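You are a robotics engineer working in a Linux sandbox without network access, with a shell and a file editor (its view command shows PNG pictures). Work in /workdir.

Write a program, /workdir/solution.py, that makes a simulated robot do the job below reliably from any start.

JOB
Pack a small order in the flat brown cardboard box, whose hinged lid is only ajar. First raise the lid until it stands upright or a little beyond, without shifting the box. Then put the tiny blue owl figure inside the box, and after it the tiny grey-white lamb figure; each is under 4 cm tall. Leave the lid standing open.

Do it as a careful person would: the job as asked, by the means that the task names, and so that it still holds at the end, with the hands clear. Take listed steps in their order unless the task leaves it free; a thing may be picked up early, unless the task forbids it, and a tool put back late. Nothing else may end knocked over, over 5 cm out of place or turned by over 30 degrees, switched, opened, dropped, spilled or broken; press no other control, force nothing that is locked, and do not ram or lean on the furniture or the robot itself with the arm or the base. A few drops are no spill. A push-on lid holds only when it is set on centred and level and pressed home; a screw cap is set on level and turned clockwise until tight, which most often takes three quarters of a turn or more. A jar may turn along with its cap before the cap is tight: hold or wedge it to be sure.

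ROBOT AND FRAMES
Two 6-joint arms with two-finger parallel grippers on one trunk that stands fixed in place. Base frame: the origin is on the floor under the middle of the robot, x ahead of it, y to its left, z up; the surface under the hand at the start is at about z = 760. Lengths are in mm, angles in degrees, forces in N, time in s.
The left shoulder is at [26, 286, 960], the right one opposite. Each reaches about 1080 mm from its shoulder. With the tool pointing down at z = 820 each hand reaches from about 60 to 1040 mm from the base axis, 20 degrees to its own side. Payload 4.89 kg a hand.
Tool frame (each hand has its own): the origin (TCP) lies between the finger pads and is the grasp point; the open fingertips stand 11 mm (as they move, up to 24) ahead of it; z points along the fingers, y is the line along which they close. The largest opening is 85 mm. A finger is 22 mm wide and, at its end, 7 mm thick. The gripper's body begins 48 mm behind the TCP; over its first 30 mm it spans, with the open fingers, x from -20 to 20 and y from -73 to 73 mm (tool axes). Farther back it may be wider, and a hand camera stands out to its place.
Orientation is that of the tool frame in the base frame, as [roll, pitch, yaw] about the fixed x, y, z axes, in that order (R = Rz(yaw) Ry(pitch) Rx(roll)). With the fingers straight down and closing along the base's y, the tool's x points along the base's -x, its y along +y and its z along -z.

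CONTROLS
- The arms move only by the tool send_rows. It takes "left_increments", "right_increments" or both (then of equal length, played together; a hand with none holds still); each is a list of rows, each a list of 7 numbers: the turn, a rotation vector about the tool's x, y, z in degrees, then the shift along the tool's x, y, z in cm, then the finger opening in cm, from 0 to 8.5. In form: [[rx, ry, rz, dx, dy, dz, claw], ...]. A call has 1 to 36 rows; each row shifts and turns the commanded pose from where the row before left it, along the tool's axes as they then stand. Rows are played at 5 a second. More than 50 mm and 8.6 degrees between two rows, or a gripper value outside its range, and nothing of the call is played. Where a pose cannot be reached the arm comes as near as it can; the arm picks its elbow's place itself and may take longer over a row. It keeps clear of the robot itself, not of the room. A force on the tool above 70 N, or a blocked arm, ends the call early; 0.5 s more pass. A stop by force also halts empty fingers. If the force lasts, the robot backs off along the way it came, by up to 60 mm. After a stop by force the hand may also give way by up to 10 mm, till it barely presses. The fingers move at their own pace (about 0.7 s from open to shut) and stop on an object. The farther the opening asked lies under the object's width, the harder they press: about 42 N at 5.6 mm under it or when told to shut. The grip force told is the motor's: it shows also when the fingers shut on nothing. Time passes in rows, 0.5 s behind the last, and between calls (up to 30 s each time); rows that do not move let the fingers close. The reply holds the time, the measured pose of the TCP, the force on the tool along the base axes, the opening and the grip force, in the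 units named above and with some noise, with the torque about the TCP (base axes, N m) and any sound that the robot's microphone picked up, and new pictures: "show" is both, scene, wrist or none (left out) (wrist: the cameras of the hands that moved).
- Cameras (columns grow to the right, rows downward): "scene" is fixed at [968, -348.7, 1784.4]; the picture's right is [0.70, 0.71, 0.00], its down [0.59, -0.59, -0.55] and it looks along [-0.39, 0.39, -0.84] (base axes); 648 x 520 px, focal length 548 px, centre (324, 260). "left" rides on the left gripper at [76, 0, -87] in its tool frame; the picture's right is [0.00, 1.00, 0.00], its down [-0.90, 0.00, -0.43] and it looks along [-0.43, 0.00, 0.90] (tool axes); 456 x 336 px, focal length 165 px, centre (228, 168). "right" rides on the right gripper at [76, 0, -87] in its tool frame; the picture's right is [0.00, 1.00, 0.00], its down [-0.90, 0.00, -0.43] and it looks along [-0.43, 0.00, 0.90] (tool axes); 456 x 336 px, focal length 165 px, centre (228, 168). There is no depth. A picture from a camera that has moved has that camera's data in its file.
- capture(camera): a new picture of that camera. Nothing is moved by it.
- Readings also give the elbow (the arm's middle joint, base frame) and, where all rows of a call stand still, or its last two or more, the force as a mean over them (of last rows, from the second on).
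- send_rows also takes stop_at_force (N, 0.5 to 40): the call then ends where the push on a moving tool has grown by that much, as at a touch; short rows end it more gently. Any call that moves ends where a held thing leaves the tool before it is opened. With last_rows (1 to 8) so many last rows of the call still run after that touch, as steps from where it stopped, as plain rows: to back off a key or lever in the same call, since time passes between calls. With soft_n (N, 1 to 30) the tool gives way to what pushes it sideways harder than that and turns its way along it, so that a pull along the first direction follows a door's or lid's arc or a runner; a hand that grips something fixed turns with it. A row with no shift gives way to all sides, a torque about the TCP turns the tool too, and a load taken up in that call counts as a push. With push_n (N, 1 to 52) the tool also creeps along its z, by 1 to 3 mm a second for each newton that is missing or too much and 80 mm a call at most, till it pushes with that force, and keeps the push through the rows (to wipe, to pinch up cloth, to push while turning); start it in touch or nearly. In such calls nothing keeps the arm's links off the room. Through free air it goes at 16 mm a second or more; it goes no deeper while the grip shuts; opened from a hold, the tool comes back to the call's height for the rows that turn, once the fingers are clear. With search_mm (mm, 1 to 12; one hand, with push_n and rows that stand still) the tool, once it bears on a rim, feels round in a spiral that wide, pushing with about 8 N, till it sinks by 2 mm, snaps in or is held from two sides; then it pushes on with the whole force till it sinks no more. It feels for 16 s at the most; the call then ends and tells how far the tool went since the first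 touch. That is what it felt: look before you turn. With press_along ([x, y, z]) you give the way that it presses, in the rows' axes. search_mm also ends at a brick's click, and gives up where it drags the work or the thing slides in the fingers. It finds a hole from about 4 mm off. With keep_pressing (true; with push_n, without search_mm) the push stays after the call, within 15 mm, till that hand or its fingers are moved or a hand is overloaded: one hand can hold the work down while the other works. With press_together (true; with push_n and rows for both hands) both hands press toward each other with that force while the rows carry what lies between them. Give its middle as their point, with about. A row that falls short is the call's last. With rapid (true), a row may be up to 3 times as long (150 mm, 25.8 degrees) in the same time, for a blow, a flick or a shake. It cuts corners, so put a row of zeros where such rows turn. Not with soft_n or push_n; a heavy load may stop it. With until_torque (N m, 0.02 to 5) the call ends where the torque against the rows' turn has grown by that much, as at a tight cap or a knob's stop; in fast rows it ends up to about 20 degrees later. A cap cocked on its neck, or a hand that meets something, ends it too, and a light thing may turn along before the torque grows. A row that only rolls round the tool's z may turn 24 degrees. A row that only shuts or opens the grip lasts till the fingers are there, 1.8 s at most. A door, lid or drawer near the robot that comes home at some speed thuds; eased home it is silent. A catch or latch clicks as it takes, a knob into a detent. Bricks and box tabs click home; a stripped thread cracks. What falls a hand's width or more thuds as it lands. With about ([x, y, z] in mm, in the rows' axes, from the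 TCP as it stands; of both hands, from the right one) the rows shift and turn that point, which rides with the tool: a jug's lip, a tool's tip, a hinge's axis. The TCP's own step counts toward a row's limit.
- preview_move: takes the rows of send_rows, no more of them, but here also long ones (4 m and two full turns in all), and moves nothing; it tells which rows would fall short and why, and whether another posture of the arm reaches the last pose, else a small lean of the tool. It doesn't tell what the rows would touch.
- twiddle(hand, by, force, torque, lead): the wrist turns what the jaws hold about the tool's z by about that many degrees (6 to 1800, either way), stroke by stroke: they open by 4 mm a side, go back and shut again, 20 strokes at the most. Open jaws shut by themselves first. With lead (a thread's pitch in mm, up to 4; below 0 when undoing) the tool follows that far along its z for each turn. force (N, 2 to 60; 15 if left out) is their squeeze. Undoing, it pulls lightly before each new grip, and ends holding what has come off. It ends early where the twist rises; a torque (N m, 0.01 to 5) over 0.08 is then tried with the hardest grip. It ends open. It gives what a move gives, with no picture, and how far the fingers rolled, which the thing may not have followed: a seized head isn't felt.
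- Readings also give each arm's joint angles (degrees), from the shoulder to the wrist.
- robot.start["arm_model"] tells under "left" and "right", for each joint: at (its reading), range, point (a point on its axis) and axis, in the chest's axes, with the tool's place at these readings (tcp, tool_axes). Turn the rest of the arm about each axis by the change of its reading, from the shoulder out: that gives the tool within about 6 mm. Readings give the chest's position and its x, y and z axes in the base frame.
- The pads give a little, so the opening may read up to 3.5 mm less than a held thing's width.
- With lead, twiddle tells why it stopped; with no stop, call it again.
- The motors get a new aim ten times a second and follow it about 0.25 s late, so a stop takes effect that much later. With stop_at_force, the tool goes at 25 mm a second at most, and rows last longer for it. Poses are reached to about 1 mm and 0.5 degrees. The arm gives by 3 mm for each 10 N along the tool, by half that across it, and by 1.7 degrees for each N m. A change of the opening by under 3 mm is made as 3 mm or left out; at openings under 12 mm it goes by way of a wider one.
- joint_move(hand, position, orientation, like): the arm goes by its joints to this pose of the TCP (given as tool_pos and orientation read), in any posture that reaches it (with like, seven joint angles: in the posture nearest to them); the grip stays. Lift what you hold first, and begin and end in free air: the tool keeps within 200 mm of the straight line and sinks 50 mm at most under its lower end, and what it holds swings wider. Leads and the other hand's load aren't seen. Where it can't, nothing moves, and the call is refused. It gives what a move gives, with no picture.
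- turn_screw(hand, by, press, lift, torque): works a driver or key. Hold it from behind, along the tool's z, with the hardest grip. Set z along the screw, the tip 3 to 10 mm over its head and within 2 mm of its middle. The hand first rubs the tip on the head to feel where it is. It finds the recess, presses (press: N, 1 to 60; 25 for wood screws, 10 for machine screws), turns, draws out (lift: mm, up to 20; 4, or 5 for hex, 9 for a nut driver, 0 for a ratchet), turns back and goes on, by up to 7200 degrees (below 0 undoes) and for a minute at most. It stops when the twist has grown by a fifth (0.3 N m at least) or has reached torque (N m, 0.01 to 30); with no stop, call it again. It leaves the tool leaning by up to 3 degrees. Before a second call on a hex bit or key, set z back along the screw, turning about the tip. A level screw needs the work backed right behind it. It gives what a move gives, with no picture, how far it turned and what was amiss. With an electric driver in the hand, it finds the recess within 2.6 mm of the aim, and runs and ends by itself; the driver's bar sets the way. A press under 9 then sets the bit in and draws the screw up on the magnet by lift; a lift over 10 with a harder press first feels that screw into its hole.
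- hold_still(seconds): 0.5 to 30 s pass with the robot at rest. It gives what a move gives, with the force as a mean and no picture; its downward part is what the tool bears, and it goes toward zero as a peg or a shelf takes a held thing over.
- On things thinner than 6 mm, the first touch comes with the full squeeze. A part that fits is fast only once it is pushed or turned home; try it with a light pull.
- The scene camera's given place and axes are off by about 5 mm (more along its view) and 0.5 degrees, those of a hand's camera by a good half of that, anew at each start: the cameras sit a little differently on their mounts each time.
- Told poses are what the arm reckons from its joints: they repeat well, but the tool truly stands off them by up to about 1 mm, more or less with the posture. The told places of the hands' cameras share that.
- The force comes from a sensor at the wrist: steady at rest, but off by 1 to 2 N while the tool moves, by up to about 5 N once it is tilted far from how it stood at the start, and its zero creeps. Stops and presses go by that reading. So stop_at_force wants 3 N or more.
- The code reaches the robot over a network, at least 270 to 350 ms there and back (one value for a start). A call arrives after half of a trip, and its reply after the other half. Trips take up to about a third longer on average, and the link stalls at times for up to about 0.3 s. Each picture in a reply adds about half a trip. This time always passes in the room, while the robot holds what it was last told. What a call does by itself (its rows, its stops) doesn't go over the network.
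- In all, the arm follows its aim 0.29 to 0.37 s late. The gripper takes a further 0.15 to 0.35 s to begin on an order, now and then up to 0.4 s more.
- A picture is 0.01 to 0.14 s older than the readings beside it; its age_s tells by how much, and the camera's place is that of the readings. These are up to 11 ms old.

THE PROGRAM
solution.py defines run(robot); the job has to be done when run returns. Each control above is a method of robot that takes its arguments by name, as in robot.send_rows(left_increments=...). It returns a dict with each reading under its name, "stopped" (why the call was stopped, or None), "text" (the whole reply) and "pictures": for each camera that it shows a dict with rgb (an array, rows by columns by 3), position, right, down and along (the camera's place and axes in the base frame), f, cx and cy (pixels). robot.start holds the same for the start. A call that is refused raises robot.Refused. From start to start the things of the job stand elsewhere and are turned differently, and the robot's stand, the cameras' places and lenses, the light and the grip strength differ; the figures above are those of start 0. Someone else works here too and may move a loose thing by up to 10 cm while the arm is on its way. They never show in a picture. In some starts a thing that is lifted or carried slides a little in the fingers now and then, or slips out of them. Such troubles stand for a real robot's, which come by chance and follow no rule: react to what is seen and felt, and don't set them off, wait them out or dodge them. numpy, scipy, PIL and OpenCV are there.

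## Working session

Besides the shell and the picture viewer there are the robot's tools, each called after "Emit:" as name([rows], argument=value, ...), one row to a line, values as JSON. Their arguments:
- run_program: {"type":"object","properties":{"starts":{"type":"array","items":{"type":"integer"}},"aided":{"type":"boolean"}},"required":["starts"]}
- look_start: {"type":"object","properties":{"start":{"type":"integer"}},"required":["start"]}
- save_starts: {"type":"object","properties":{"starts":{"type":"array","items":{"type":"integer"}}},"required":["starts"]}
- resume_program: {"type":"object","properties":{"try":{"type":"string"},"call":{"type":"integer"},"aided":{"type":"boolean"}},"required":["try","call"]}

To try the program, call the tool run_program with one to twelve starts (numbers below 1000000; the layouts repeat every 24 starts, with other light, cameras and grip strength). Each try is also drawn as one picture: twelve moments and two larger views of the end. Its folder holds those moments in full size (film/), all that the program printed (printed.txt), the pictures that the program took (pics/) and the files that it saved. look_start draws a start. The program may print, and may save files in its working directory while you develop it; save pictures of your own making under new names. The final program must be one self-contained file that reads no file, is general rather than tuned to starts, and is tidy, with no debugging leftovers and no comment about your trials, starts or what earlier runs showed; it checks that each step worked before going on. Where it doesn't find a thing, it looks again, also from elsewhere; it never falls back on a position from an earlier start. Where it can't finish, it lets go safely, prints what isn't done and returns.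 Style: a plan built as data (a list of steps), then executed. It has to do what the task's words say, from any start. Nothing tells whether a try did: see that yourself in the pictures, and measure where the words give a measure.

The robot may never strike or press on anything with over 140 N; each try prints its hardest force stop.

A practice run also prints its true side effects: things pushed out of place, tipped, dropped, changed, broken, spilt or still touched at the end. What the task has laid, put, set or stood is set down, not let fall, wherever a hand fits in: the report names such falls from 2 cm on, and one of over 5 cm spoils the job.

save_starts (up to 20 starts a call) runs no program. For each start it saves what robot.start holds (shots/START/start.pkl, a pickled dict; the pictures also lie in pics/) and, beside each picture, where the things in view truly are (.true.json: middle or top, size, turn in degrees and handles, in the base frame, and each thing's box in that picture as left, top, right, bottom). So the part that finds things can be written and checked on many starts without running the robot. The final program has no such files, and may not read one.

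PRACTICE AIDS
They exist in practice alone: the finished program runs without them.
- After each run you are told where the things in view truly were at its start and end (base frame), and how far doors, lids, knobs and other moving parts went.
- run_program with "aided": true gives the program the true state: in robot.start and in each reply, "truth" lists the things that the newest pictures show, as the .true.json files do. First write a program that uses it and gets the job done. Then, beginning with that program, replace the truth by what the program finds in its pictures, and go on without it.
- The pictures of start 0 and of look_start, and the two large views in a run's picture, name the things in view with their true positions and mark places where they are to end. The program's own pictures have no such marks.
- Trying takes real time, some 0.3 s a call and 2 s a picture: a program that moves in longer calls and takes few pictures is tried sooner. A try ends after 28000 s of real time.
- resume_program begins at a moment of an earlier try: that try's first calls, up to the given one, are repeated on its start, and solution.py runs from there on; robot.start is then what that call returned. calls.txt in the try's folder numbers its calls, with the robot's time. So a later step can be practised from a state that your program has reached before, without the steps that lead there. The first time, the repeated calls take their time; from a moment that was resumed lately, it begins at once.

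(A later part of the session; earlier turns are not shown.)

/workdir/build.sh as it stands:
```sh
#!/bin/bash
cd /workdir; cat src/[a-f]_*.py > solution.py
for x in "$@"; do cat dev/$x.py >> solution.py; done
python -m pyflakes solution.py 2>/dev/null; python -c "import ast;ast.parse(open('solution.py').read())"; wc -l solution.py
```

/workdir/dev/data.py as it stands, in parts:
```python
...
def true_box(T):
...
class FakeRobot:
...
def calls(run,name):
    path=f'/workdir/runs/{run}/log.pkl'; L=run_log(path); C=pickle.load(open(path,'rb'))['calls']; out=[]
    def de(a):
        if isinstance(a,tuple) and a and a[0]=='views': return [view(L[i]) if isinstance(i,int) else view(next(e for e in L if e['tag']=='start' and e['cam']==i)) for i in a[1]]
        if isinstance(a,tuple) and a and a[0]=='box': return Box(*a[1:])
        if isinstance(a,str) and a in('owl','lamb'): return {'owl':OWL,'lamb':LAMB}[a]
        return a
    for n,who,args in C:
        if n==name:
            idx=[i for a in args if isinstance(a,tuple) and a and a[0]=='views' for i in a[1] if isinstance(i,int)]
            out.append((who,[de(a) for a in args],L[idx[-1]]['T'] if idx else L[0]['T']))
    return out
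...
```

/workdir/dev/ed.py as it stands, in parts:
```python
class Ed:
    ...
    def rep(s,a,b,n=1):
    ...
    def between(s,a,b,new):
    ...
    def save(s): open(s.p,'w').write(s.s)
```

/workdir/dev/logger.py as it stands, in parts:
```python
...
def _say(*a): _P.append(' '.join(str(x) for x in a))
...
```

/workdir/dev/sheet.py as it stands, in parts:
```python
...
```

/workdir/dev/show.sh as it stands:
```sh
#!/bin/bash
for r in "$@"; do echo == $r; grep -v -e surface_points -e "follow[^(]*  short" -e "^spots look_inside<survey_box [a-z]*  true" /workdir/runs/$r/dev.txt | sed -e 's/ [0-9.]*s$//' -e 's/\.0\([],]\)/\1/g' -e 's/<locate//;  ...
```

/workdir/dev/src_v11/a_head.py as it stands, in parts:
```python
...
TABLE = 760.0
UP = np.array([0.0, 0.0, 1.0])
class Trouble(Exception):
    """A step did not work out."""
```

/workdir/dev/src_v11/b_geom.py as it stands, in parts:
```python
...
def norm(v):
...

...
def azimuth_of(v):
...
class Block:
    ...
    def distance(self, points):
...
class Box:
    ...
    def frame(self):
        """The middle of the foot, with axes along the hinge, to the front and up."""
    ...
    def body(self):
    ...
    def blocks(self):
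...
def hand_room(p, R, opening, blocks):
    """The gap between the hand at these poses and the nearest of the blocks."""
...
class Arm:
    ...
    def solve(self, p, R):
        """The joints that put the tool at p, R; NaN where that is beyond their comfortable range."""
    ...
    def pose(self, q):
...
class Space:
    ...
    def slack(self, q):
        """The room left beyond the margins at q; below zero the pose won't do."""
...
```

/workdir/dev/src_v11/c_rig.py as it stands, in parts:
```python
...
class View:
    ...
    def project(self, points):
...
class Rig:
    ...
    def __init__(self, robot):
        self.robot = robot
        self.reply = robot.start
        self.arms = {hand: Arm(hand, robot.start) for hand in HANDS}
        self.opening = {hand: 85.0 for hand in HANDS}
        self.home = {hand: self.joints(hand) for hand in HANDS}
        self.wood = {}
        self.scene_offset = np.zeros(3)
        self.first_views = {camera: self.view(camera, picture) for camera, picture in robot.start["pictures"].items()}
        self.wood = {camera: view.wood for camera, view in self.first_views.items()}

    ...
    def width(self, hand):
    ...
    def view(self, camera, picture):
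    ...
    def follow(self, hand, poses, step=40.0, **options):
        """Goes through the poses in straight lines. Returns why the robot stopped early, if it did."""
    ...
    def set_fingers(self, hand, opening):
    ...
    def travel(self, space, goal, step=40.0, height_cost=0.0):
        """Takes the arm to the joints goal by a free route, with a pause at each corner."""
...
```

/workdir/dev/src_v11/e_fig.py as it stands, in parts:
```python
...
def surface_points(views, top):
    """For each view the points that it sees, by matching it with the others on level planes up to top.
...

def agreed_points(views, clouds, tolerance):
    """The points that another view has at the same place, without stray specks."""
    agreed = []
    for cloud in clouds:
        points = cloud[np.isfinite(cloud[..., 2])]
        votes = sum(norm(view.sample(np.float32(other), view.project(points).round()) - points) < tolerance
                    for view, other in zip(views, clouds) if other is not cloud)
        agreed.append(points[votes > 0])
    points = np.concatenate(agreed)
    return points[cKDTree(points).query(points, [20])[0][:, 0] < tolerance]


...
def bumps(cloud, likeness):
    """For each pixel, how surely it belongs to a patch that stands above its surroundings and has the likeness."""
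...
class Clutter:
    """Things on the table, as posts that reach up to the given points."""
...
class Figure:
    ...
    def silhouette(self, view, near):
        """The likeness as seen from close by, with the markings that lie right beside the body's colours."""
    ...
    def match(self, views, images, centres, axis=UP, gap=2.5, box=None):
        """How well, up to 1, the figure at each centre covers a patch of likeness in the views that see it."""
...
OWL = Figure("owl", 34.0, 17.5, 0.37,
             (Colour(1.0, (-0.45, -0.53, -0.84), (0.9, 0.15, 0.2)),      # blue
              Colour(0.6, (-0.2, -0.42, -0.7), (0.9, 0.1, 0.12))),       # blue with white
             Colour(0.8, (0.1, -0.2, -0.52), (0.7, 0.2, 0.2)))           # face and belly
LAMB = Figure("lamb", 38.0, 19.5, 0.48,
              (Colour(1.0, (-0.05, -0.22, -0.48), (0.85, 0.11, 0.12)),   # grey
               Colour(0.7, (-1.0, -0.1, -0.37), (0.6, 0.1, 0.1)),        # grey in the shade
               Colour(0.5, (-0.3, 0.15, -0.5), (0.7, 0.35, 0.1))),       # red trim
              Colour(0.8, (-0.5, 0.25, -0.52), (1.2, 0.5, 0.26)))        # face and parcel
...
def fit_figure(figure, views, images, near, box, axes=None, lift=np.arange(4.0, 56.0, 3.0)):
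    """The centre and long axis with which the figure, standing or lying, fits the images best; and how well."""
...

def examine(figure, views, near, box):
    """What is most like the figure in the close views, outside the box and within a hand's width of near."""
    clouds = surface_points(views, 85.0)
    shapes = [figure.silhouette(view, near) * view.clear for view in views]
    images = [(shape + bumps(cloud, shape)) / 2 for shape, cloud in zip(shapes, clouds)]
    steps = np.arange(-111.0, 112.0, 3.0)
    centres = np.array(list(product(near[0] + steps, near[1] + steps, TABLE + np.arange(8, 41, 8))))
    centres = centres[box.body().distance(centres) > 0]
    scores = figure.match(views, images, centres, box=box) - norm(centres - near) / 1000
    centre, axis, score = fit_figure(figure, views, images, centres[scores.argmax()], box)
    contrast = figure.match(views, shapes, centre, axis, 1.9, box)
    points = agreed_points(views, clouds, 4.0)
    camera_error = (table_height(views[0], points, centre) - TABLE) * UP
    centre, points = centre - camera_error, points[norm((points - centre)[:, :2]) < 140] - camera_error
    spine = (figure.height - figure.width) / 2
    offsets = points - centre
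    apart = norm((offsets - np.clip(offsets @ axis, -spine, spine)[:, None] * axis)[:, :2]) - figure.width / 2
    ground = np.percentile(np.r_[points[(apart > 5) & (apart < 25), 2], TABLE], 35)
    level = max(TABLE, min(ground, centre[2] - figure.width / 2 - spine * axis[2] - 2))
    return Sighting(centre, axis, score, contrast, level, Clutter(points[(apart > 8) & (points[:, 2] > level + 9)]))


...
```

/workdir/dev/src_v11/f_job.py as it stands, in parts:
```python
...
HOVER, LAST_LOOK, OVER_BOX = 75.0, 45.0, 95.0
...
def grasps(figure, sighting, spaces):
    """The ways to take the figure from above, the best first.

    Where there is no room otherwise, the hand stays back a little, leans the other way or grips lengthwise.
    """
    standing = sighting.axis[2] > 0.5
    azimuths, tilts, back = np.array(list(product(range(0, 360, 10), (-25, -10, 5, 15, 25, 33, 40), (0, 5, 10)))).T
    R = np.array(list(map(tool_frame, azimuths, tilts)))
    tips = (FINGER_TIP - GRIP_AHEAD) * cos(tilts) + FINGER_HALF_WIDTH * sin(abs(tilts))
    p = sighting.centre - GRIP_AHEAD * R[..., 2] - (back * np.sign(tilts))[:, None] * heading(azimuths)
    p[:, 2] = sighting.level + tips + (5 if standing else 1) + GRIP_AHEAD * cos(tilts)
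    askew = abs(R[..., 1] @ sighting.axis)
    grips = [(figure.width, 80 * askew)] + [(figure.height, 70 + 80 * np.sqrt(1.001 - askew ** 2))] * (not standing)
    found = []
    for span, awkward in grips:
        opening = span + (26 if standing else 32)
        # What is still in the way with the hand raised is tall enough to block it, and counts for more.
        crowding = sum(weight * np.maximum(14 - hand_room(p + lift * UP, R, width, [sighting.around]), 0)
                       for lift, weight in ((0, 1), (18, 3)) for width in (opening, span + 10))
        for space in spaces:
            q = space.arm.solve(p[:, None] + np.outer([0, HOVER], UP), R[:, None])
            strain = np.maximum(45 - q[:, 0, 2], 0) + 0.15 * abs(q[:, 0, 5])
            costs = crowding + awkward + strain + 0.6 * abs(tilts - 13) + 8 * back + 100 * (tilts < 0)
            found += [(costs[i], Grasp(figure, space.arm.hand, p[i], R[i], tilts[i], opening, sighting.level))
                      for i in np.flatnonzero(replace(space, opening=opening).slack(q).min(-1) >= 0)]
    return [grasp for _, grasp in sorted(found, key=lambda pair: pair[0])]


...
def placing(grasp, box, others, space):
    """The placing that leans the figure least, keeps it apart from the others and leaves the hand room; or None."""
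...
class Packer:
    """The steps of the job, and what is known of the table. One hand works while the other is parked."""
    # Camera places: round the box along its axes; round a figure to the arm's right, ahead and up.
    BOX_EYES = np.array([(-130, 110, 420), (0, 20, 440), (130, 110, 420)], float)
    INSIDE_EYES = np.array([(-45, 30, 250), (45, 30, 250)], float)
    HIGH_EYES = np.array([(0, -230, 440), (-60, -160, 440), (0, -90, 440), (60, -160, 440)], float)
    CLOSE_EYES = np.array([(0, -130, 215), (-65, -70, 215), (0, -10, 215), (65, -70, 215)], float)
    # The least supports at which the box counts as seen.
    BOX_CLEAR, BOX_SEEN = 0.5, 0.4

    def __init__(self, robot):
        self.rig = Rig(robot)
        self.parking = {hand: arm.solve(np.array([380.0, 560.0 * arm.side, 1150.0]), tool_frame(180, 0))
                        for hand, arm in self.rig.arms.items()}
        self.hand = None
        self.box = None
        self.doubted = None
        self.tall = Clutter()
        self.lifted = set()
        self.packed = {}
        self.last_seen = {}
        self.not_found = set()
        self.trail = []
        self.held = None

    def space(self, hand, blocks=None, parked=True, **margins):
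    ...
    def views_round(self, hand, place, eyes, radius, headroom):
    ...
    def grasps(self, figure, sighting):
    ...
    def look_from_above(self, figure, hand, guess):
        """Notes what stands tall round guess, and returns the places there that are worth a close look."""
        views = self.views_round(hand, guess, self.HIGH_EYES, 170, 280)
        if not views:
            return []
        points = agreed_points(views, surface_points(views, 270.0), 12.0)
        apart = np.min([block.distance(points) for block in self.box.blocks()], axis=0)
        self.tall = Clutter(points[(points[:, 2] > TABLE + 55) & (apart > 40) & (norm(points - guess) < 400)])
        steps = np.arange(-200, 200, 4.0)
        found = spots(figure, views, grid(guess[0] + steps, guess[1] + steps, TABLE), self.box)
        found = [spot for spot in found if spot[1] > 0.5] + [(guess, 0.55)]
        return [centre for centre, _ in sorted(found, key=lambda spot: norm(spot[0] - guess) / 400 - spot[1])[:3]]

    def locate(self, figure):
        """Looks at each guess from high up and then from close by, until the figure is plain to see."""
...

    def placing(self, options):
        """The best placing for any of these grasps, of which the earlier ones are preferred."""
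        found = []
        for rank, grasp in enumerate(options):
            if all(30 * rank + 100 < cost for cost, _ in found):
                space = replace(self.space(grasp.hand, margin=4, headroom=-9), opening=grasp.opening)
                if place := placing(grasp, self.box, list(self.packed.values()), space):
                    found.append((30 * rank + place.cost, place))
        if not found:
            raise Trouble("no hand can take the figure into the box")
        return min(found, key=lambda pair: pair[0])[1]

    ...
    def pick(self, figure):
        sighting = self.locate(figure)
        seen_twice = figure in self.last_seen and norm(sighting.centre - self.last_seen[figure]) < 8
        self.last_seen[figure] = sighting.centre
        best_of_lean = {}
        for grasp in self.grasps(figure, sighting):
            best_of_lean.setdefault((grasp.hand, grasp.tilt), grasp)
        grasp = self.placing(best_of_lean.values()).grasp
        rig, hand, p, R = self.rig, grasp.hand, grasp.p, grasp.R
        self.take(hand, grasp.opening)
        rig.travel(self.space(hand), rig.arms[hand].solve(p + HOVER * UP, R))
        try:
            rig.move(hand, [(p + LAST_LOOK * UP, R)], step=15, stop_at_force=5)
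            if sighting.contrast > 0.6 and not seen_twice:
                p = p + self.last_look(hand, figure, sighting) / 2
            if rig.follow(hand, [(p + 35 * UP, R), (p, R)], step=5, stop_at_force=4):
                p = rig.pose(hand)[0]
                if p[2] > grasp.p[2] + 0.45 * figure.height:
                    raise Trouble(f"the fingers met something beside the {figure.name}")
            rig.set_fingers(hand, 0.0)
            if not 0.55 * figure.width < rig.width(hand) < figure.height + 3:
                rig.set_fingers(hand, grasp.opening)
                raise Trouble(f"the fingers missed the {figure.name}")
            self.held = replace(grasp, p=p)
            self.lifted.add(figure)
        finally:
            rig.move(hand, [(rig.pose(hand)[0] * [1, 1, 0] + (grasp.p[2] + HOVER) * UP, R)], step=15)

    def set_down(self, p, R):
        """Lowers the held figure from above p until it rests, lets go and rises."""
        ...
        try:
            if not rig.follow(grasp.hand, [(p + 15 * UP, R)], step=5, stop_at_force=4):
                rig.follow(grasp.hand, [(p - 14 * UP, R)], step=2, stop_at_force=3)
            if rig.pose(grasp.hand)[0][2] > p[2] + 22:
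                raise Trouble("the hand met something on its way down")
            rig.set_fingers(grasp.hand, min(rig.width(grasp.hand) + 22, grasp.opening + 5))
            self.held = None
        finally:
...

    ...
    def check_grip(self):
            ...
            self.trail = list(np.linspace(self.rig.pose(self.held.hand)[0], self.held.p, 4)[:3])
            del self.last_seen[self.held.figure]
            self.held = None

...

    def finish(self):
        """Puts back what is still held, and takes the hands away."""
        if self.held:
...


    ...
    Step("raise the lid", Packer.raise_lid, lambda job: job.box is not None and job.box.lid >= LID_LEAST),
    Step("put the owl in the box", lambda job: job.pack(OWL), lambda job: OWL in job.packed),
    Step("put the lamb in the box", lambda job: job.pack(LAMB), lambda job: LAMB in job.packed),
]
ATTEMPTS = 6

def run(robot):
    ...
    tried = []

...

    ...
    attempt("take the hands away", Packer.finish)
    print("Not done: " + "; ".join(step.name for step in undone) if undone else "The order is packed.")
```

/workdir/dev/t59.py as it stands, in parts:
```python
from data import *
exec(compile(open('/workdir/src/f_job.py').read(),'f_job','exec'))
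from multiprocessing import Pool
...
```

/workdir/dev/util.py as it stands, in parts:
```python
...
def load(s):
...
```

```bash
cd /workdir; ./build.sh; dev/show.sh 017_start100 017_start107 017_start109 | grep -v -e "^spots" -e "^fit_figure locate" -e box_shift | cut -c1-160; grep -h "^follow carry" runs/017_*/dev.txt | cut -c1-150
```

```text
1414 solution.py
== 017_start100
refit_box find_box<find_box [371.9, 62.7, 272.7, 23.4] sup 0.66 err [3.6, -1.4, -0.2, -0.2]
refit_box find_box<find_box [371.9, 64.7, 272.6, 22.5] sup 0.69 err [3.6, 0.6, -0.3, -1.1]
refit_box find_box<find_box [371.5, 55.5, 92.6, 60.8] sup 0.39 err [3.3, -8.6, 179.8, 37.2]
refit_box find_box<find_box [371.8, 62.6, 272.7, 23.4] sup 0.66 err [3.6, -1.6, -0.2, -0.2]
refit_box survey_box [367.3, 62.2, 272.7, 23] sup 0.64 err [-0.9, -1.9, -0.2, -0.6]
refit_box find_box [367.4, 62.1, 272.7, 23] sup 0.64 err [-0.8, -2, -0.2, -0.6]
refit_box find_box [367.4, 62.1, 272.7, 23] sup 0.64 err [-0.9, -2, -0.2, -0.6]
refit_box find_box [371.7, 71.6, 93.6, 49.9] sup 0.41 err [3.4, 7.5, -179.2, 26.3]
refit_box find_box [372.9, 72.8, 93.9, 76.2] sup 0.46 err [4.6, 8.7, -179, 52.6]
shut left 0.0
refit_box survey_box [372, 61.2, 272.9, 101.3] sup 0.63 err [3.8, -2.9, 0, 1.1]
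examine locate [868.2, 30.6, 781.2] score 0.85 contrast 0.84 level 762.2 n 2175
placing right tilt 15 az 0.0 [865.6, 30.6, 793.3] -> ([402, 35, 793], -50, 15.0) room 17.0
fit_figure last_look owl [870.9, 32.4, 781.2] axis [0, 0, 1] 0.85 true [869, 32, 777] tilt 0
shut right 16.8
placing right tilt 15 az 0.0 [867, 31.5, 793.3] -> ([402, 35, 793], -50, 15.0) room 17.0
follow carry STOP short [52.7, 14.8, -0.1] w 0.0
refit_box survey_box [372.5, 64.8, 273.1, 100.9] sup 0.61 err [4.2, 0.7, 0.3, 0.7]
contents look_inside  true [529, 97, 769] tilt 85 true [679, -68, 779] tilt 0
examine locate [533.4, 96.7, 772] score 0.69 contrast 0.81 level 760.0 n 1739
placing right tilt 15 az -130.0 [535, 98.7, 787] -> ([346, 26, 789], -110, 15.0) room 15.0
fit_figure last_look owl [531.5, 95, 772] axis [0.5, 0.9, 0] 0.87 true [529, 97, 769] tilt 85
shut right 17.6
placing right tilt 15 az -130.0 [534.1, 97.8, 787] -> ([346, 26, 789], -110, 15.0) room 15.0
follow carry STOP short [-0.1, 0.3, 15.7] w 17.6
refit_box survey_box [372.6, 66, 273.3, 100.5] sup 0.58 err [4.4, 1.9, 0.4, 0.2]
contents look_inside owl@[342, 22, 779] true [344, 22, 772] tilt 85 true [679, -68, 779] tilt 0
examine locate [679.9, -67.4, 786.4] score 0.86 contrast 0.84 level 760.0 n 355
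placing right tilt 15 az 160.0 [682.3, -68.3, 791] -> ([405, 66, 793], 140, 15.0) room 16.0
fit_figure last_look lamb [676.6, -68.3, 786.4] axis [0, 0, 1] 0.84 true [679, -68, 779] tilt 0
shut right 20.4
placing right tilt 15 az 160.0 [680.7, -68.7, 791] -> ([405, 66, 793], 140, 15.0) room 16.0
follow carry STOP short [-0.2, 0.2, 15.1] w 20.4
refit_box survey_box [372.2, 65.1, 273.1, 100.5] sup 0.59 err [4, 1, 0.3, 0.2]
contents look_inside owl@[345, 22, 779] lamb@[402, 70, 779] true [344, 22, 772] tilt 85 true [403, 67, 782] tilt 0
cpu 87
== 017_start107
refit_box find_box<find_box [432, -128.2, 253.3, 22.7] sup 0.69 err [-2.2, 3.4, -0.5, -0.9]
refit_box find_box<find_box [432, -128, 253.2, 22.5] sup 0.69 err [-2.2, 3.6, -0.5, -1.1]
refit_box find_box<find_box [448.2, -163.5, 163.9, 14.1] sup 0.28 err [14, -31.9, -89.9, -9.5]
refit_box find_box<find_box [448.5, -160.8, 343.4, 106.7] sup 0.32 err [14.3, -29.2, 89.7, 83.1]
refit_box survey_box [432.2, -129.7, 253.2, 22.2] sup 0.58 err [-2, 1.9, -0.5, -1.4]
refit_box find_box [432.3, -130, 253.2, 22.2] sup 0.58 err [-1.9, 1.6, -0.6, -1.4]
refit_box find_box [432.1, -129.4, 253.3, 22.1] sup 0.58 err [-2.1, 2.2, -0.4, -1.5]
refit_box find_box [436, -128.6, 73.6, 73.8] sup 0.42 err [1.8, 3, 179.8, 50.2]
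refit_box find_box [433.7, -128.8, 253.4, 18.9] sup 0.55 err [-0.5, 2.8, -0.3, -4.7]
shut right 0.0
refit_box survey_box [435.9, -128.3, 253.2, 100.6] sup 0.62 err [1.7, 3.3, -0.5, -0.6]
examine locate [861.1, -20.7, 780.8] score 0.88 contrast 0.84 level 761.8 n 1881
placing left tilt 25 az 10.0 [857, -21.5, 793.2] -> ([457, -160, 793], 70, 25.0) room 13.0
fit_figure last_look owl [868.9, -14.8, 780.8] axis [0, 0, 1] 0.93 true [869, -18, 777] tilt 0
shut left 17.2
placing left tilt 25 az 10.0 [860.9, -18.5, 793.2] -> ([457, -160, 793], 70, 25.0) room 13.0
follow carry STOP short [-0, -0.4, 16.6] w 17.2
refit_box survey_box [436.5, -130.6, 253, 100.9] sup 0.66 err [2.3, 1, -0.7, -0.3]
contents look_inside owl@[457, -146, 779] true [459, -153, 780] tilt 0 true [996, -30, 779] tilt 0
examine locate [995.4, -32.9, 783.8] score 0.87 contrast 0.90 level 760.0 n 2157
refit_box survey_box [435.2, -127.2, 253.7, 101.1] sup 0.62 err [1, 4.4, -0, -0.1]
contents look_inside owl@[454, -158, 779] true [459, -153, 780] tilt 0 true [996, -30, 779] tilt 0
examine locate [995.6, -32.5, 782.8] score 0.87 contrast 0.92 level 760.0 n 2096
refit_box survey_box [434.9, -126.8, 253.8, 101.1] sup 0.64 err [0.7, 4.8, 0.1, -0.1]
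contents look_inside owl@[452, -154, 779] true [459, -153, 780] tilt 0 true [996, -30, 779] tilt 0
examine locate [997, -32.6, 783.3] score 0.86 contrast 0.94 level 760.0 n 2014
refit_box survey_box [435.2, -127.2, 253.8, 101.1] sup 0.64 err [1, 4.4, 0.1, -0.1]
contents look_inside owl@[452, -154, 779] true [459, -153, 780] tilt 0 true [996, -30, 779] tilt 0
examine locate [997.1, -27.7, 785.2] score 0.81 contrast 0.89 level 760.4 n 2058
placing right tilt 33 az 0.0 [991.7, -27.7, 791.5] -> ([411, -113, 793], 110, 25.0) room 17.0
shut right 20.4
placing right tilt 33 az 0.0 [991.7, -27.7, 791.5] -> ([411, -113, 793], 110, 25.0) room 17.0
follow carry STOP short [66.2, -60.9, -23.4] w 0.0
refit_box survey_box [435.5, -128, 253.2, 100.9] sup 0.65 err [1.3, 3.6, -0.5, -0.3]
contents look_inside owl@[461, -148, 779] true [459, -153, 780] tilt 0 true [671, -281, 770] tilt 85
examine locate [660.7, -282.4, 776] score 0.84 contrast 0.88 level 760.0 n 180
placing right tilt 15 az 130.0 [662.4, -284.4, 787] -> ([408, -122, 789], 120, 15.0) room 15.0
fit_figure last_look lamb [668.6, -276.8, 776] axis [-0.3, 1, 0] 0.89 true [671, -281, 770] tilt 85
shut right 20.0
placing right tilt 15 az 130.0 [666.3, -281.6, 787] -> ([408, -122, 789], 120, 15.0) room 15.0
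follow carry STOP short [73.2, -26.4, 0.4] w 0.0
refit_box survey_box [435.2, -126.9, 253.3, 100.9] sup 0.67 err [1, 4.7, -0.5, -0.4]
contents look_inside owl@[460, -147, 779] lamb@[449, -197, 779] true [459, -153, 780] tilt 0 true [447, -201, 773] tilt 85
cpu 124
== 017_start109
refit_box find_box<find_box [429.1, 67.9, 69.8, 22.9] sup 0.62 err [1.5, -3.8, 0.2, -0.7]
refit_box find_box<find_box [429.1, 69.5, 249.9, 58.9] sup 0.41 err [1.5, -2.1, -179.6, 35.3]
refit_box find_box<find_box [459.3, 84, 339.9, 103.6] sup 0.32 err [31.6, 12.4, -89.6, 80]
refit_box find_box<find_box [465.2, 83.8, 159.3, 16.8] sup 0.26 err [37.5, 12.2, 89.7, -6.8]
refit_box survey_box [427.7, 70, 69.4, 22.9] sup 0.59 err [0.1, -1.7, -0.2, -0.7]
refit_box find_box [427.7, 70.2, 69.4, 22.9] sup 0.59 err [0.1, -1.4, -0.1, -0.7]
refit_box find_box [427.7, 70, 69.4, 22.9] sup 0.59 err [0, -1.6, -0.1, -0.7]
refit_box find_box [428.5, 69.7, 69.4, 22.8] sup 0.60 err [0.8, -1.9, -0.2, -0.8]
refit_box find_box [430.7, 66.3, 248.7, 74.2] sup 0.42 err [3, -5.3, 179.1, 50.6]
shut left 0.0
refit_box survey_box [431.7, 71.5, 69.1, 101.5] sup 0.65 err [4.1, -0.2, -0.4, 0.2]
examine locate [871.8, 30.1, 781] score 0.83 contrast 0.83 level 762.0 n 2119
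placing left tilt 15 az 0.0 [869.2, 30.1, 793] -> ([468, 88, 793], 30, 15.0) room 16.0
fit_figure last_look owl [870.5, 33, 781] axis [0, 0, 1] 0.78 true [869, 32, 777] tilt 0
shut left 16.8
placing left tilt 15 az 0.0 [868.5, 31.6, 793] -> ([468, 88, 793], 30, 15.0) room 16.0
follow carry STOP short [0.7, -0.2, 17.5] w 16.8
refit_box survey_box [434.2, 80.2, 69.2, 102.3] sup 0.71 err [6.5, 8.5, -0.4, 1]
contents look_inside owl@[468, 84, 770] true [469, 87, 780] tilt 0 true [766, -147, 779] tilt 0
examine locate [768.3, -146.4, 784.7] score 0.86 contrast 0.84 level 760.1 n 810
placing right tilt 15 az 160.0 [770.7, -147.3, 791.1] -> ([410, 93, 793], -150, 23.0) room 16.0
fit_figure last_look lamb [765.9, -147, 784.7] axis [0, 0, 1] 0.94 true [766, -147, 779] tilt 0
shut right 19.1
placing right tilt 15 az 160.0 [769.5, -147.6, 791.1] -> ([410, 93, 793], -150, 23.0) room 16.0
follow carry STOP short [0.1, 1.1, 16.3] w 19.1
refit_box survey_box [431.1, 72.7, 69.3, 101.7] sup 0.68 err [3.5, 1, -0.3, 0.4]
contents look_inside owl@[468, 85, 779] lamb@[401, 87, 779] true [469, 87, 780] tilt 0 true [403, 90, 782] tilt 0
cpu 67
follow carry stopped in row 18 (right hand): the held thing left the tool; the comm short [52.7, 14.8, -0.1] w 0.0
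follow carry  short [0.6, 0.7, -0.0] w 17.6
follow carry stopped in row 9 (right hand): the force on the tool changed by as muc short [-0.1, 0.3, 15.7] w 17.6
follow carry  short [-0.0, 0.3, -0.3] w 20.4
follow carry stopped in row 10 (right hand): the force on the tool changed by as mu short [-0.2, 0.2, 15.1] w 20.4
follow carry  short [-1.2, -0.4, 0.7] w 17.2
follow carry stopped in row 9 (left hand): the force on the tool changed by as much short [-0.0, -0.4, 16.6] w 17.2
follow carry stopped in row 34 (right hand): the held thing left the tool; the comm short [66.2, -60.9, -23.4] w 0.0
follow carry stopped in row 9 (right hand): the held thing left the tool; the comma short [73.2, -26.4, 0.4] w 0.0
follow carry  short [1.1, -0.6, -0.1] w 16.8
follow carry stopped in row 8 (left hand): the force on the tool changed by as much short [0.7, -0.2, 17.5] w 16.8
follow carry  short [0.4, 0.8, 0.2] w 19.1
follow carry stopped in row 9 (right hand): the force on the tool changed by as muc short [0.1, 1.1, 16.3] w 19.1
```

```bash
cd /workdir/dev; cat > t65.py <<'E'
from data import *
exec(compile(open('/workdir/src/f_job.py').read(),'f_job','exec'))
run='017_start107'
D=pickle.load(open(f'/workdir/runs/{run}/log.pkl','rb')); d0,_=load(0)
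E=calls(run,'examine'); S=[c for c in calls(run,'surface_points') if c[1][1]>200]
for k in (1,4):
    job=Packer(FakeRobot({**D['start'],'pictures':d0['pictures']}))
    F,views,near,box=E[k][1]; job.box=box; job.packed={OWL:np.array([457.,-150,779])}
    V=S[k][1][0]; P=agreed_points(V,surface_points(V,270.),12.); apart=np.min([b.distance(P) for b in box.blocks()],axis=0)
    P=P[(P[:,2]>TABLE+55)&(apart>40)&(norm(P-near)<400)]; job.tall=Clutter(P)
    print('tall',len(P),np.unique(np.round(P[norm(P-near)<170]/30)*30,axis=0).tolist())
    sg=examine(F,views,near,box); G=job.grasps(F,sg); best={}
    print(len(G),sorted({(g.hand[0],int(g.tilt),int(round(azimuth_of(g.R[:,2])))) for g in G}))
    for g in G: best.setdefault((g.hand,g.tilt),g)
    for g in best.values():
        sp=replace(job.space(g.hand,margin=4,headroom=-9),opening=g.opening); o=placing(g,box,list(job.packed.values()),sp)
        print(g.hand,g.tilt,g.p.round(),o and (o.p.round(),o.cost))
    job.tall=Clutter(); G=job.grasps(F,sg); print('no tall',sorted({(g.hand[0],int(g.tilt),int(round(azimuth_of(g.R[:,2])))) for g in G}))
    im=V[0].rgb.copy()
    for u in V[0].project(P[::3]): cv2.circle(im,(int(u[0]),int(u[1])),0,(255,0,255),-1)
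    cv2.imwrite(f'/tmp/a{k}.png',np.hstack([V[0].rgb,im])[...,::-1])
E
python t65.py
```

```text
tall 11387 [[930.0, -30.0, 810.0], [930.0, 0.0, 810.0], [990.0, 60.0, 810.0], [1020.0, 60.0, 810.0], [1020.0, 90.0, 810.0], [1020.0, 120.0, 810.0], [1050.0, 60.0, 810.0], [1050.0, 90.0, 810.0], [1080.0, 60.0, 810.0], [1080.0, 90.0, 810.0], [1080.0, 90.0, 840.0], [1110.0, 90.0, 810.0]]
0 []
no tall [('l', 40, -50), ('l', 40, -40), ('l', 40, -30), ('r', 33, -10), ('r', 33, 0), ('r', 33, 30), ('r', 33, 40), ('r', 33, 50), ('r', 40, -20), ('r', 40, -10), ('r', 40, 0), ('r', 40, 30), ('r', 40, 40), ('r', 40, 50), ('r', 40, 60)]
tall 14361 [[1020.0, 90.0, 810.0], [1050.0, 90.0, 810.0], [1080.0, 90.0, 810.0], [1080.0, 90.0, 840.0], [1080.0, 120.0, 810.0]]
40 [('l', 33, -30), ('l', 40, -50), ('l', 40, -40), ('l', 40, -30), ('l', 40, 0), ('r', 33, 0), ('r', 33, 30), ('r', 33, 40), ('r', 33, 50), ('r', 40, -10), ('r', 40, 0), ('r', 40, 30), ('r', 40, 40), ('r', 40, 50), ('r', 40, 60)]
right 40 [991. -27. 791.] (array([ 384., -106.,  792.]), np.float64(272.38135315306204))
right 33 [992. -28. 791.] (array([ 411., -113.,  793.]), np.float64(219.9551263843825))
left 40 [992. -24. 791.] (array([ 397., -151.,  792.]), np.float64(621.5840292112987))
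left 33 [984. -20. 791.] (array([ 397., -152.,  793.]), np.float64(523.5268601810332))
no tall [('l', 33, -30), ('l', 40, -50), ('l', 40, -40), ('l', 40, -30), ('l', 40, 0), ('r', 33, 0), ('r', 33, 30), ('r', 33, 40), ('r', 33, 50), ('r', 40, -10), ('r', 40, 0), ('r', 40, 30), ('r', 40, 40), ('r', 40, 50), ('r', 40, 60)]
```

View /tmp/a1.png

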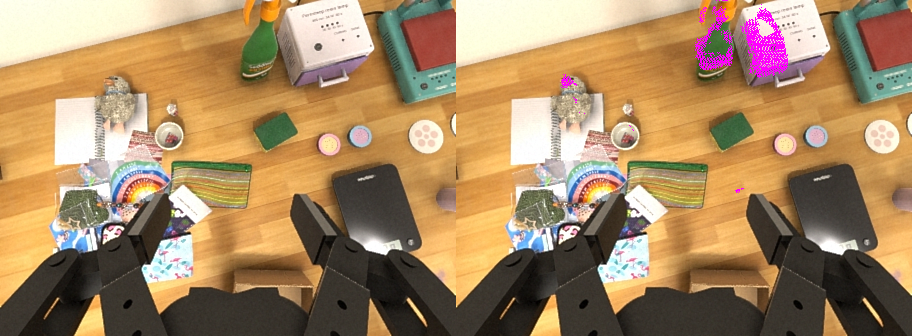

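```bash
cd /workdir/dev; cat > t66.py <<'E'
from data import *
part=int(sys.argv[1]); out=[]
runs=[p.split('/')[-2] for p in sorted(glob.glob('/workdir/runs/009*/log.pkl')+glob.glob('/workdir/runs/01[0-27]*/log.pkl'))]
for run in runs[part::2]:
    try: S=[c for c in calls(run,'surface_points') if c[1][1]>200]
    except Exception as e: print(run,e); continue
    for who,a,T in S[:4]:
        V=a[0]
        if len(V)<4: continue
        P=agreed_points(V,surface_points(V,270.),12.); b=true_box(T)
        apart=np.min([x.distance(P) for x in b.blocks()],axis=0)
        out.append(dict(run=run,P=np.float32(P[(P[:,2]>TABLE+40)&(apart>40)]),T={k:T[k]['centre'] for k in ('owl figure','lamb figure') if k in T},eye=V[0].position))
pickle.dump(out,open(f'/tmp/t66_{part}.pkl','wb'))
E
export OMP_NUM_THREADS=1 OPENBLAS_NUM_THREADS=1; time (python t66.py 0 & python t66.py 1; wait)
cat > t67.py <<'E'
from data import *
D=sum([pickle.load(open(f'/tmp/t66_{k}.pkl','rb')) for k in (0,1)],[]); owl0={}
allp=[]
for d in D:
    o=owl0.setdefault(d['run'],np.array(d['T']['owl figure'],float)); P=d['P']-o*[1,1,0]; allp.append(P)
    out=[]
    for n in (1,20,40,80):
        Q=P[P[:,2]>TABLE+55]
        if len(Q)<100: continue
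        Q=Q[cKDTree(P).query(Q,[n])[0][:,0]<12]
        # free area: no tall thing stands here
        free=(Q[:,0]>-250)&(Q[:,0]<110)&(Q[:,1]>-200)&(Q[:,1]<200)|(Q[:,0]>0)&(Q[:,0]<170)&(Q[:,1]>-170)&(Q[:,1]<20)
        out.append(f'{free.sum()}/{len(Q)}@{(Q[free,2].max()-760 if free.any() else 0):.0f}')
    if out and not out[0].startswith('0/'): print(d['run'][-3:],*out)
print(len(D))
P=np.concatenate(allp); P=P[P[:,2]>TABLE+55]; im=np.zeros((500,500,3),np.uint8)
P=P[np.argsort(P[:,2])]; u=np.int32(250-P[:,1]/2).clip(0,499); v=np.int32(250-P[:,0]/2).clip(0,499)
im[v,u]=cv2.applyColorMap(np.uint8((P[:,2]-815).clip(0,127)*2)[:,None],cv2.COLORMAP_JET)[:,0]
cv2.circle(im,(250,250),3,(255,255,255),1); cv2.imwrite('/tmp/a.png',im)
E
python t67.py
```

```text
t46 1/6251@55 1/6149@55 0/5359@0 0/2672@0
107 78/23316@189 78/23301@189 77/22984@189 11/22200@57
107 42/23051@188 42/23032@188 13/22811@60 5/22053@56
107 51/23677@221 35/23640@188 0/23399@0 0/22718@0
t39 41/15168@242 41/15148@242 41/14943@242 0/14673@0
t53 1/5942@56 1/5850@56 0/5368@0 0/2978@0
t53 23/29494@262 23/29471@262 0/29309@0 0/28713@0
t57 6/14200@146 0/14167@0 0/13992@0 0/13634@0
61
real	1m43.215s
user	3m11.334s
sys	0m4.106s
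```

View /tmp/a.png

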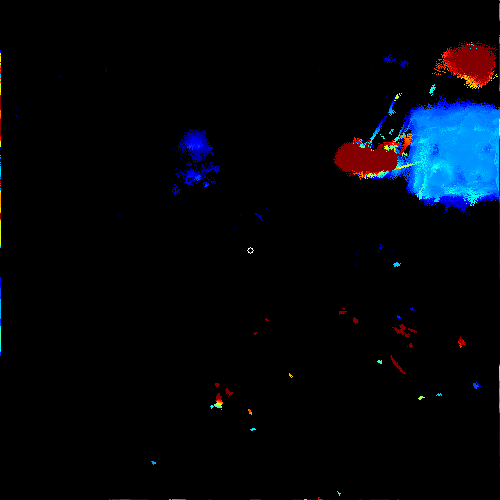

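```bash
cd /workdir; python - <<'E'
import sys; sys.path.insert(0,'dev')
from ed import Ed
e=Ed('src/e_fig.py')
e.rep('''def agreed_points(views, clouds, tolerance):
    """The points that another view has at the same place, without stray specks."""''','''def agreed_points(views, clouds, tolerance, speck):
    """The points that another view has at the same place, without stray specks of up to so many."""''')
e.rep("query(points, [20])","query(points, [speck])")
e.between("def examine(figure, views, near, box):","    contrast = figure.match(",'''def examine(figure, views, near, box, inside=False):
    """What is most like the figure in the close views: at near if inside the box, else within a hand's width."""
    clouds = surface_points(views, 85.0)
    shapes = [figure.silhouette(view, near) * view.clear for view in views]
    images = [(shape + bumps(cloud, shape)) / 2 for shape, cloud in zip(shapes, clouds)]
    if not inside:
        steps = np.arange(-111.0, 112.0, 3.0)
        centres = np.array(list(product(near[0] + steps, near[1] + steps, TABLE + np.arange(8, 41, 8))))
        centres = centres[box.body().distance(centres) > 0]
        near = centres[np.argmax(figure.match(views, images, centres, box=box) - norm(centres - near) / 1000)]
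    centre, axis, score = fit_figure(figure, views, images, near, box)
''')
e.rep("agreed_points(views, clouds, 4.0)","agreed_points(views, clouds, 4.0, 20)")
e.save()
e=Ed('src/f_job.py')
e.rep("surface_points(views, 270.0), 12.0)","surface_points(views, 270.0), 12.0, 80)")
e.rep("points[:, 2] > TABLE + 55","points[:, 2] > TABLE + 63")
e.rep("""        self.packed = {}
        self.last_seen""","""        self.packed = {}
        self.fallen = {}
        self.last_seen""")
e.rep('''    def placing(self, options):
''','''    def locate_inside(self, figure):
        """Looks from close by at a figure that has fallen into the box."""
        self.fallen[figure] += 1
        place = self.packed.pop(figure)
        views = self.views_round(self.hand, place, self.CLOSE_EYES, 30, 70)
        sighting = views and examine(figure, views, place, self.box, inside=True)
        if not sighting or sighting.score < figure.proof:
            raise Trouble(f"the {figure.name} cannot be made out in the box")
        return sighting

    def placing(self, options):
''')
e.rep("""        sighting = self.locate(figure)
""","""        sighting = self.locate_inside(figure) if figure in self.packed else self.locate(figure)
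""")
e.rep("""            if not rig.follow(grasp.hand, [(p + 15 * UP, R)], step=5, stop_at_force=4):
                rig.follow(grasp.hand, [(p - 14 * UP, R)], step=2, stop_at_force=3)
            if rig.pose(grasp.hand)[0][2] > p[2] + 22:
                raise Trouble("the hand met something on its way down")
""","""            stopped = (rig.follow(grasp.hand, [(p + 15 * UP, R)], step=5, stop_at_force=4)
                       or rig.follow(grasp.hand, [(p - 14 * UP, R)], step=2, stop_at_force=3))
            if rig.pose(grasp.hand)[0][2] > p[2] + 22:
                raise Trouble(f"the hand did not get all the way down: {stopped}")
""")
e.rep("""            self.held = None
        finally:""","""            self.fallen.pop(grasp.figure, None)
            self.held = None
        finally:""")
e.rep("""            del self.last_seen[self.held.figure]
""","""            self.fallen[self.held.figure] = 0
            del self.last_seen[self.held.figure]
""")
e.rep('''    def finish(self):
''','''    def is_packed(self, figure):
        """A figure that fell into the box counts only once the hand has tried to set it down properly."""
        return figure in self.packed and self.fallen.get(figure, self.RETAKES) >= self.RETAKES

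    def finish(self):
''')
e.rep("""    BOX_CLEAR, BOX_SEEN = 0.5, 0.4
""","""    BOX_CLEAR, BOX_SEEN = 0.5, 0.4
    RETAKES = 2
""")
e.rep("lambda job: OWL in job.packed","lambda job: job.is_packed(OWL)").rep("lambda job: LAMB in job.packed","lambda job: job.is_packed(LAMB)")
e.rep("ATTEMPTS = 6","ATTEMPTS = 8")
e.rep("""    print("Not done: " """,'''    for figure in job.fallen.keys() & job.packed.keys():
        print(f"The {figure.name} fell into the box and could not be set down properly.")
    print("Not done: " ''')
e.rep("""hand_room(p + lift * UP, R, width, [sighting.around]), 0)""","""hand_room(p + lift * UP, R, width, things), 0)""")
e.rep("""    found = []
    for span, awkward in grips:""","""    things = [sighting.around, *spaces[0].blocks]
    found = []
    for span, awkward in grips:""")
e.save()
E
cat > dev/boxdrop.py <<'E'


# ======== dev: drop each figure into the box, to practise the recovery
_carry=Packer.carry; _dropped=[]
def _drop_carry(self):
    g=self.held
    if _dropped.count(g.figure)>=2: return _carry(self)
    _dropped.append(g.figure)
    rng=np.random.default_rng(int(abs(self.rig.first_views['scene'].position.sum())*10)+len(_dropped))
    h=g.hand; arm=self.rig.arms[h]; pl=self.placing([g]); o,A=self.box.frame()
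    for _ in range(200):
        p=o+A@[rng.uniform(-90,90),rng.uniform(-60,70),0]; p[2]=pl.p[2]+OVER_BOX
        q=arm.solve(p,pl.R)
        if self.space(h).slack(q)>=-10: break
    self.rig.travel(self.space(h),q,step=30)
    self.rig.set_fingers(h,40); self.rig.set_fingers(h,0)
    _say('DROPPED at',_r(p))
    raise Trouble('dev drop')
Packer.carry=_drop_carry
E
./build.sh logger boxdrop
```

```text
1539 solution.py
```

Emit:
run_program(starts=[73,74,75], aided=true)

```text
start 73: the program ran to its end; ended at 534 s after 251 calls; force stops 0; side effects: owl figure was dropped, not set down; lamb figure was dropped, not set down; owl figure was let fall 9 cm into its place; lamb figure was let fall 9 cm into its place; picture: runs/018_start73/film.png
truly, at the start (base frame, mm): mailer lid middle [337.0, -70.0, 857.0], turned to 23.6 degrees (shut 0.0, open 115.0); owl figure middle [869.0, 32.0, 777.0], turned -148.0 degrees; mailer box top [339.0, -69.0, 762.0], turned -63.0 degrees; lamb figure middle [902.0, -90.0, 779.0], turned -145.0 degrees
truly, at the end (base frame, mm): mailer lid middle [428.0, -25.0, 914.0], turned to 99.7 degrees (shut 0.0, open 115.0); owl figure middle [320.0, -180.0, 780.0], turned -133.0 degrees; mailer box top [339.0, -69.0, 762.0], turned -63.0 degrees; lamb figure middle [299.0, 4.0, 772.0], turned -66.0 degrees
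truly, parts that move: mailer lid turns from 0 (shut) to 115 (open) degrees: 23.6 at the start, 23.6 to 99.7 on the way, 99.7 at the end; postal scale tare button slides from 0 (shut) to 2 (open) mm: -0 at the start, -0 to -0 on the way, -0 at the end; flamingo pencil pouch flap turns from 0 (shut) to 40 (open) degrees: -0 at the start, -0 to -0 on the way, -0 at the end; mesh zip pouch flap turns from 0 (shut) to 40 (open) degrees: -0 at the start, -0 to -0 on the way, -0 at the end; flamingo pencil pouch zip slider slides from 0 (shut) to 209 (open) mm: 0 at the start, 0 to 0 on the way, 0 at the end; mesh zip pouch zip slider slides from 0 (shut) to 181 (open) mm: 0 at the start, 0 to 0 on the way, 0 at the end; small spray bottle trigger turns from 0 (shut) to 20 (open) degrees: -0 at the start, -0 to -0 on the way, -0 at the end; start key slides from 0 (shut) to 2 (open) mm: -0 at the start, -0 to -0 on the way, -0 at the end
Trouble while trying to put the owl in the box: dev drop
The owl has slipped out of the fingers.
Trouble while trying to put the owl in the box: dev drop
The owl has slipped out of the fingers.
Trouble while trying to put the owl in the box: the fingers met something beside the owl
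Trouble while trying to put the owl in the box: no hand can take the figure into the box
Trouble while trying to put the lamb in the box: dev drop
The lamb has slipped out of the fingers.
Trouble while trying to put the lamb in the box: dev drop
The lamb has slipped out of the fingers.
Trouble while trying to put the lamb in the box: the lamb cannot be made out in the box
Trouble while trying to put the lamb in the box: the lamb cannot be made out in the box
The owl fell into the box and could not be set down properly.
The lamb fell into the box and could not be set down properly.
The order is packed.

start 74: the program ran to its end; ended at 1307 s after 472 calls; force stops 0; side effects: lamb figure was dropped, not set down; lamb figure was let fall 9 cm into its place; picture: runs/018_start74/film.png
truly, at the start (base frame, mm): mailer lid middle [426.0, -73.0, 857.0], turned to 23.6 degrees (shut 0.0, open 115.0); owl figure middle [869.0, 132.0, 777.0], turned -148.0 degrees; lamb figure middle [1035.0, 130.0, 779.0], turned -152.0 degrees; postal scale middle [610.0, -310.0, 769.0], turned -90.0 degrees; postal scale tare button middle [524.0, -365.0, 779.0], slid to -0.0 (shut 0.0, open 2.0); mailer box middle [426.0, -71.0, 790.0], turned -10.0 degrees
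truly, at the end (base frame, mm): mailer lid middle [382.0, 25.0, 915.0], turned to 95.6 degrees (shut 0.0, open 115.0); owl figure middle [488.0, -59.0, 771.0], turned -80.0 degrees; mailer box top [398.0, -65.0, 762.0], turned 10.0 degrees; lamb figure middle [386.0, -141.0, 772.0], turned -84.0 degrees; postal scale middle [610.0, -310.0, 769.0], turned -90.0 degrees; postal scale tare button middle [524.0, -365.0, 779.0], slid to -0.0 (shut 0.0, open 2.0); mailer box middle [398.0, -65.0, 790.0], turned 10.0 degrees
truly, parts that move: mailer lid turns from 0 (shut) to 115 (open) degrees: 23.6 at the start, 23.6 to 101.8 on the way, 95.6 at the end; postal scale tare button slides from 0 (shut) to 2 (open) mm: -0 at the start, -0 to -0 on the way, -0 at the end; mesh zip pouch flap turns from 0 (shut) to 40 (open) degrees: -0 at the start, -0 to -0 on the way, -0 at the end; flamingo pencil pouch flap turns from 0 (shut) to 40 (open) degrees: -0 at the start, -0 to -0 on the way, -0 at the end; small spray bottle trigger turns from 0 (shut) to 20 (open) degrees: -0 at the start, -0 to -0 on the way, -0 at the end; mesh zip pouch zip slider slides from 0 (shut) to 181 (open) mm: 0 at the start, 0 to 0 on the way, -0 at the end; notebook cover turns from 0 (shut) to 180 (open) degrees: 180 at the start, 180 to 180 on the way, 180 at the end; flamingo pencil pouch zip slider slides from 0 (shut) to 209 (open) mm: 0 at the start, 0 to 0 on the way, 0 at the end
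Trouble while trying to put the owl in the box: dev drop
The owl has slipped out of the fingers.
Trouble while trying to put the owl in the box: dev drop
The owl has slipped out of the fingers.
Trouble while trying to put the lamb in the box: dev drop
The lamb has slipped out of the fingers.
Trouble while trying to put the lamb in the box: dev drop
The lamb has slipped out of the fingers.
Trouble while trying to put the lamb in the box: the box seems to have been moved
Trouble while trying to look at the box: the right arm was stopped: stopped in row 6 (right hand): the held thing left the tool; the commanded pose is now the measured one
Trouble while trying to raise the lid: the box seems to have been moved
Trouble while trying to look at the box: the box is not where it was
Trouble while trying to find the box: the right arm was stopped: stopped in row 15 (right hand): the held thing left the tool; the commanded pose is now the measured one
Trouble while trying to find the box: the box is not in sight
Trouble while trying to find the box: the box is not in sight
Trouble while trying to find the box: the box is not in sight
Trouble while trying to find the box: the box is not in sight
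Trouble while trying to find the box: the box is not in sight
Trouble while trying to find the box: the box is not in sight
Not done: find the box; raise the lid; put the lamb in the box

start 75: the program ran to its end; ended at 783 s after 236 calls; force stops 0; side effects: owl figure was dropped, not set down; owl figure was let fall 9 cm into its place; picture: runs/018_start75/film.png
truly, at the start (base frame, mm): mailer lid middle [446.0, -87.0, 857.0], turned to 23.6 degrees (shut 0.0, open 115.0); owl figure middle [869.0, 132.0, 777.0], turned -148.0 degrees; lamb figure middle [1019.0, 147.0, 779.0], turned 163.0 degrees; flamingo pencil pouch flap middle [640.0, 272.0, 773.0], turned to -0.0 degrees (shut 0.0, open 40.0); gem painting kit middle [717.0, 210.0, 770.0], turned -90.0 degrees; mailer box middle [447.0, -85.0, 790.0], turned -29.0 degrees; postal scale middle [610.0, -310.0, 769.0], turned -90.0 degrees; postal scale tare button middle [524.0, -365.0, 779.0], slid to -0.0 (shut 0.0, open 2.0); wrapped leopard purse middle [702.0, 338.0, 772.0], turned -90.0 degrees; satin pouch middle [761.0, 230.0, 762.0], turned -90.0 degrees
truly, at the end (base frame, mm): mailer lid middle [496.0, 2.0, 914.0], turned to 100.0 degrees (shut 0.0, open 115.0); owl figure middle [424.0, -68.0, 780.0], turned -28.0 degrees; mailer box top [447.0, -85.0, 762.0], turned -29.0 degrees; lamb figure middle [1019.0, 147.0, 779.0], turned 163.0 degrees; flamingo pencil pouch flap middle [640.0, 272.0, 773.0], turned to -0.0 degrees (shut 0.0, open 40.0); gem painting kit middle [717.0, 210.0, 770.0], turned -90.0 degrees; mailer box middle [447.0, -85.0, 790.0], turned -29.0 degrees; postal scale middle [610.0, -310.0, 769.0], turned -90.0 degrees;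 postal scale tare button middle [524.0, -365.0, 779.0], slid to -0.0 (shut 0.0, open 2.0); wrapped leopard purse middle [702.0, 338.0, 772.0], turned -90.0 degrees; satin pouch middle [761.0, 230.0, 762.0], turned -90.0 degrees
truly, parts that move: mailer lid turns from 0 (shut) to 115 (open) degrees: 23.6 at the start, 23.6 to 100 on the way, 100 at the end; flamingo pencil pouch flap turns from 0 (shut) to 40 (open) degrees: -0 at the start, -0 to -0 on the way, -0 at the end; postal scale tare button slides from 0 (shut) to 2 (open) mm: -0 at the start, -0 to -0 on the way, -0 at the end; mesh zip pouch flap turns from 0 (shut) to 40 (open) degrees: -0 at the start, -0 to -0 on the way, -0 at the end; small spray bottle trigger turns from 0 (shut) to 20 (open) degrees: -0 at the start, -0 to -0 on the way, -0 at the end; mesh zip pouch zip slider slides from 0 (shut) to 181 (open) mm: 0 at the start, 0 to 0 on the way, 0 at the end; flamingo pencil pouch zip slider slides from 0 (shut) to 209 (open) mm: 0 at the start, 0 to 0 on the way, 0 at the end; notebook cover turns from 0 (shut) to 180 (open) degrees: 180 at the start, 180 to 180 on the way, 180 at the end
Trouble while trying to put the owl in the box: dev drop
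The owl has slipped out of the fingers.
Trouble while trying to put the owl in the box: dev drop
The owl has slipped out of the fingers.
Trouble while trying to put the lamb in the box: the left arm finds no free way
Trouble while trying to put the lamb in the box: the left arm finds no free way
Trouble while trying to look at the box: the left arm finds no free way
Trouble while trying to put the lamb in the box: the left arm finds no free way
Trouble while trying to look at the box: the left arm fell short of its goal
Trouble while trying to put the lamb in the box: the left arm finds no free way
Trouble while trying to look at the box: the left arm fell short of its goal
Trouble while trying to put the lamb in the box: the left arm finds no free way
Trouble while trying to look at the box: the left arm finds no free way
Trouble while trying to put the lamb in the box: the left arm finds no free way
Trouble while trying to look at the box: the left arm fell short of its goal
Trouble while trying to put the lamb in the box: the left arm finds no free way
Trouble while trying to look at the box: the left arm fell short of its goal
Trouble while trying to put the lamb in the box: the left arm finds no free way
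Trouble while trying to look at the box: the left arm fell short of its goal
Not done: put the lamb in the box
```

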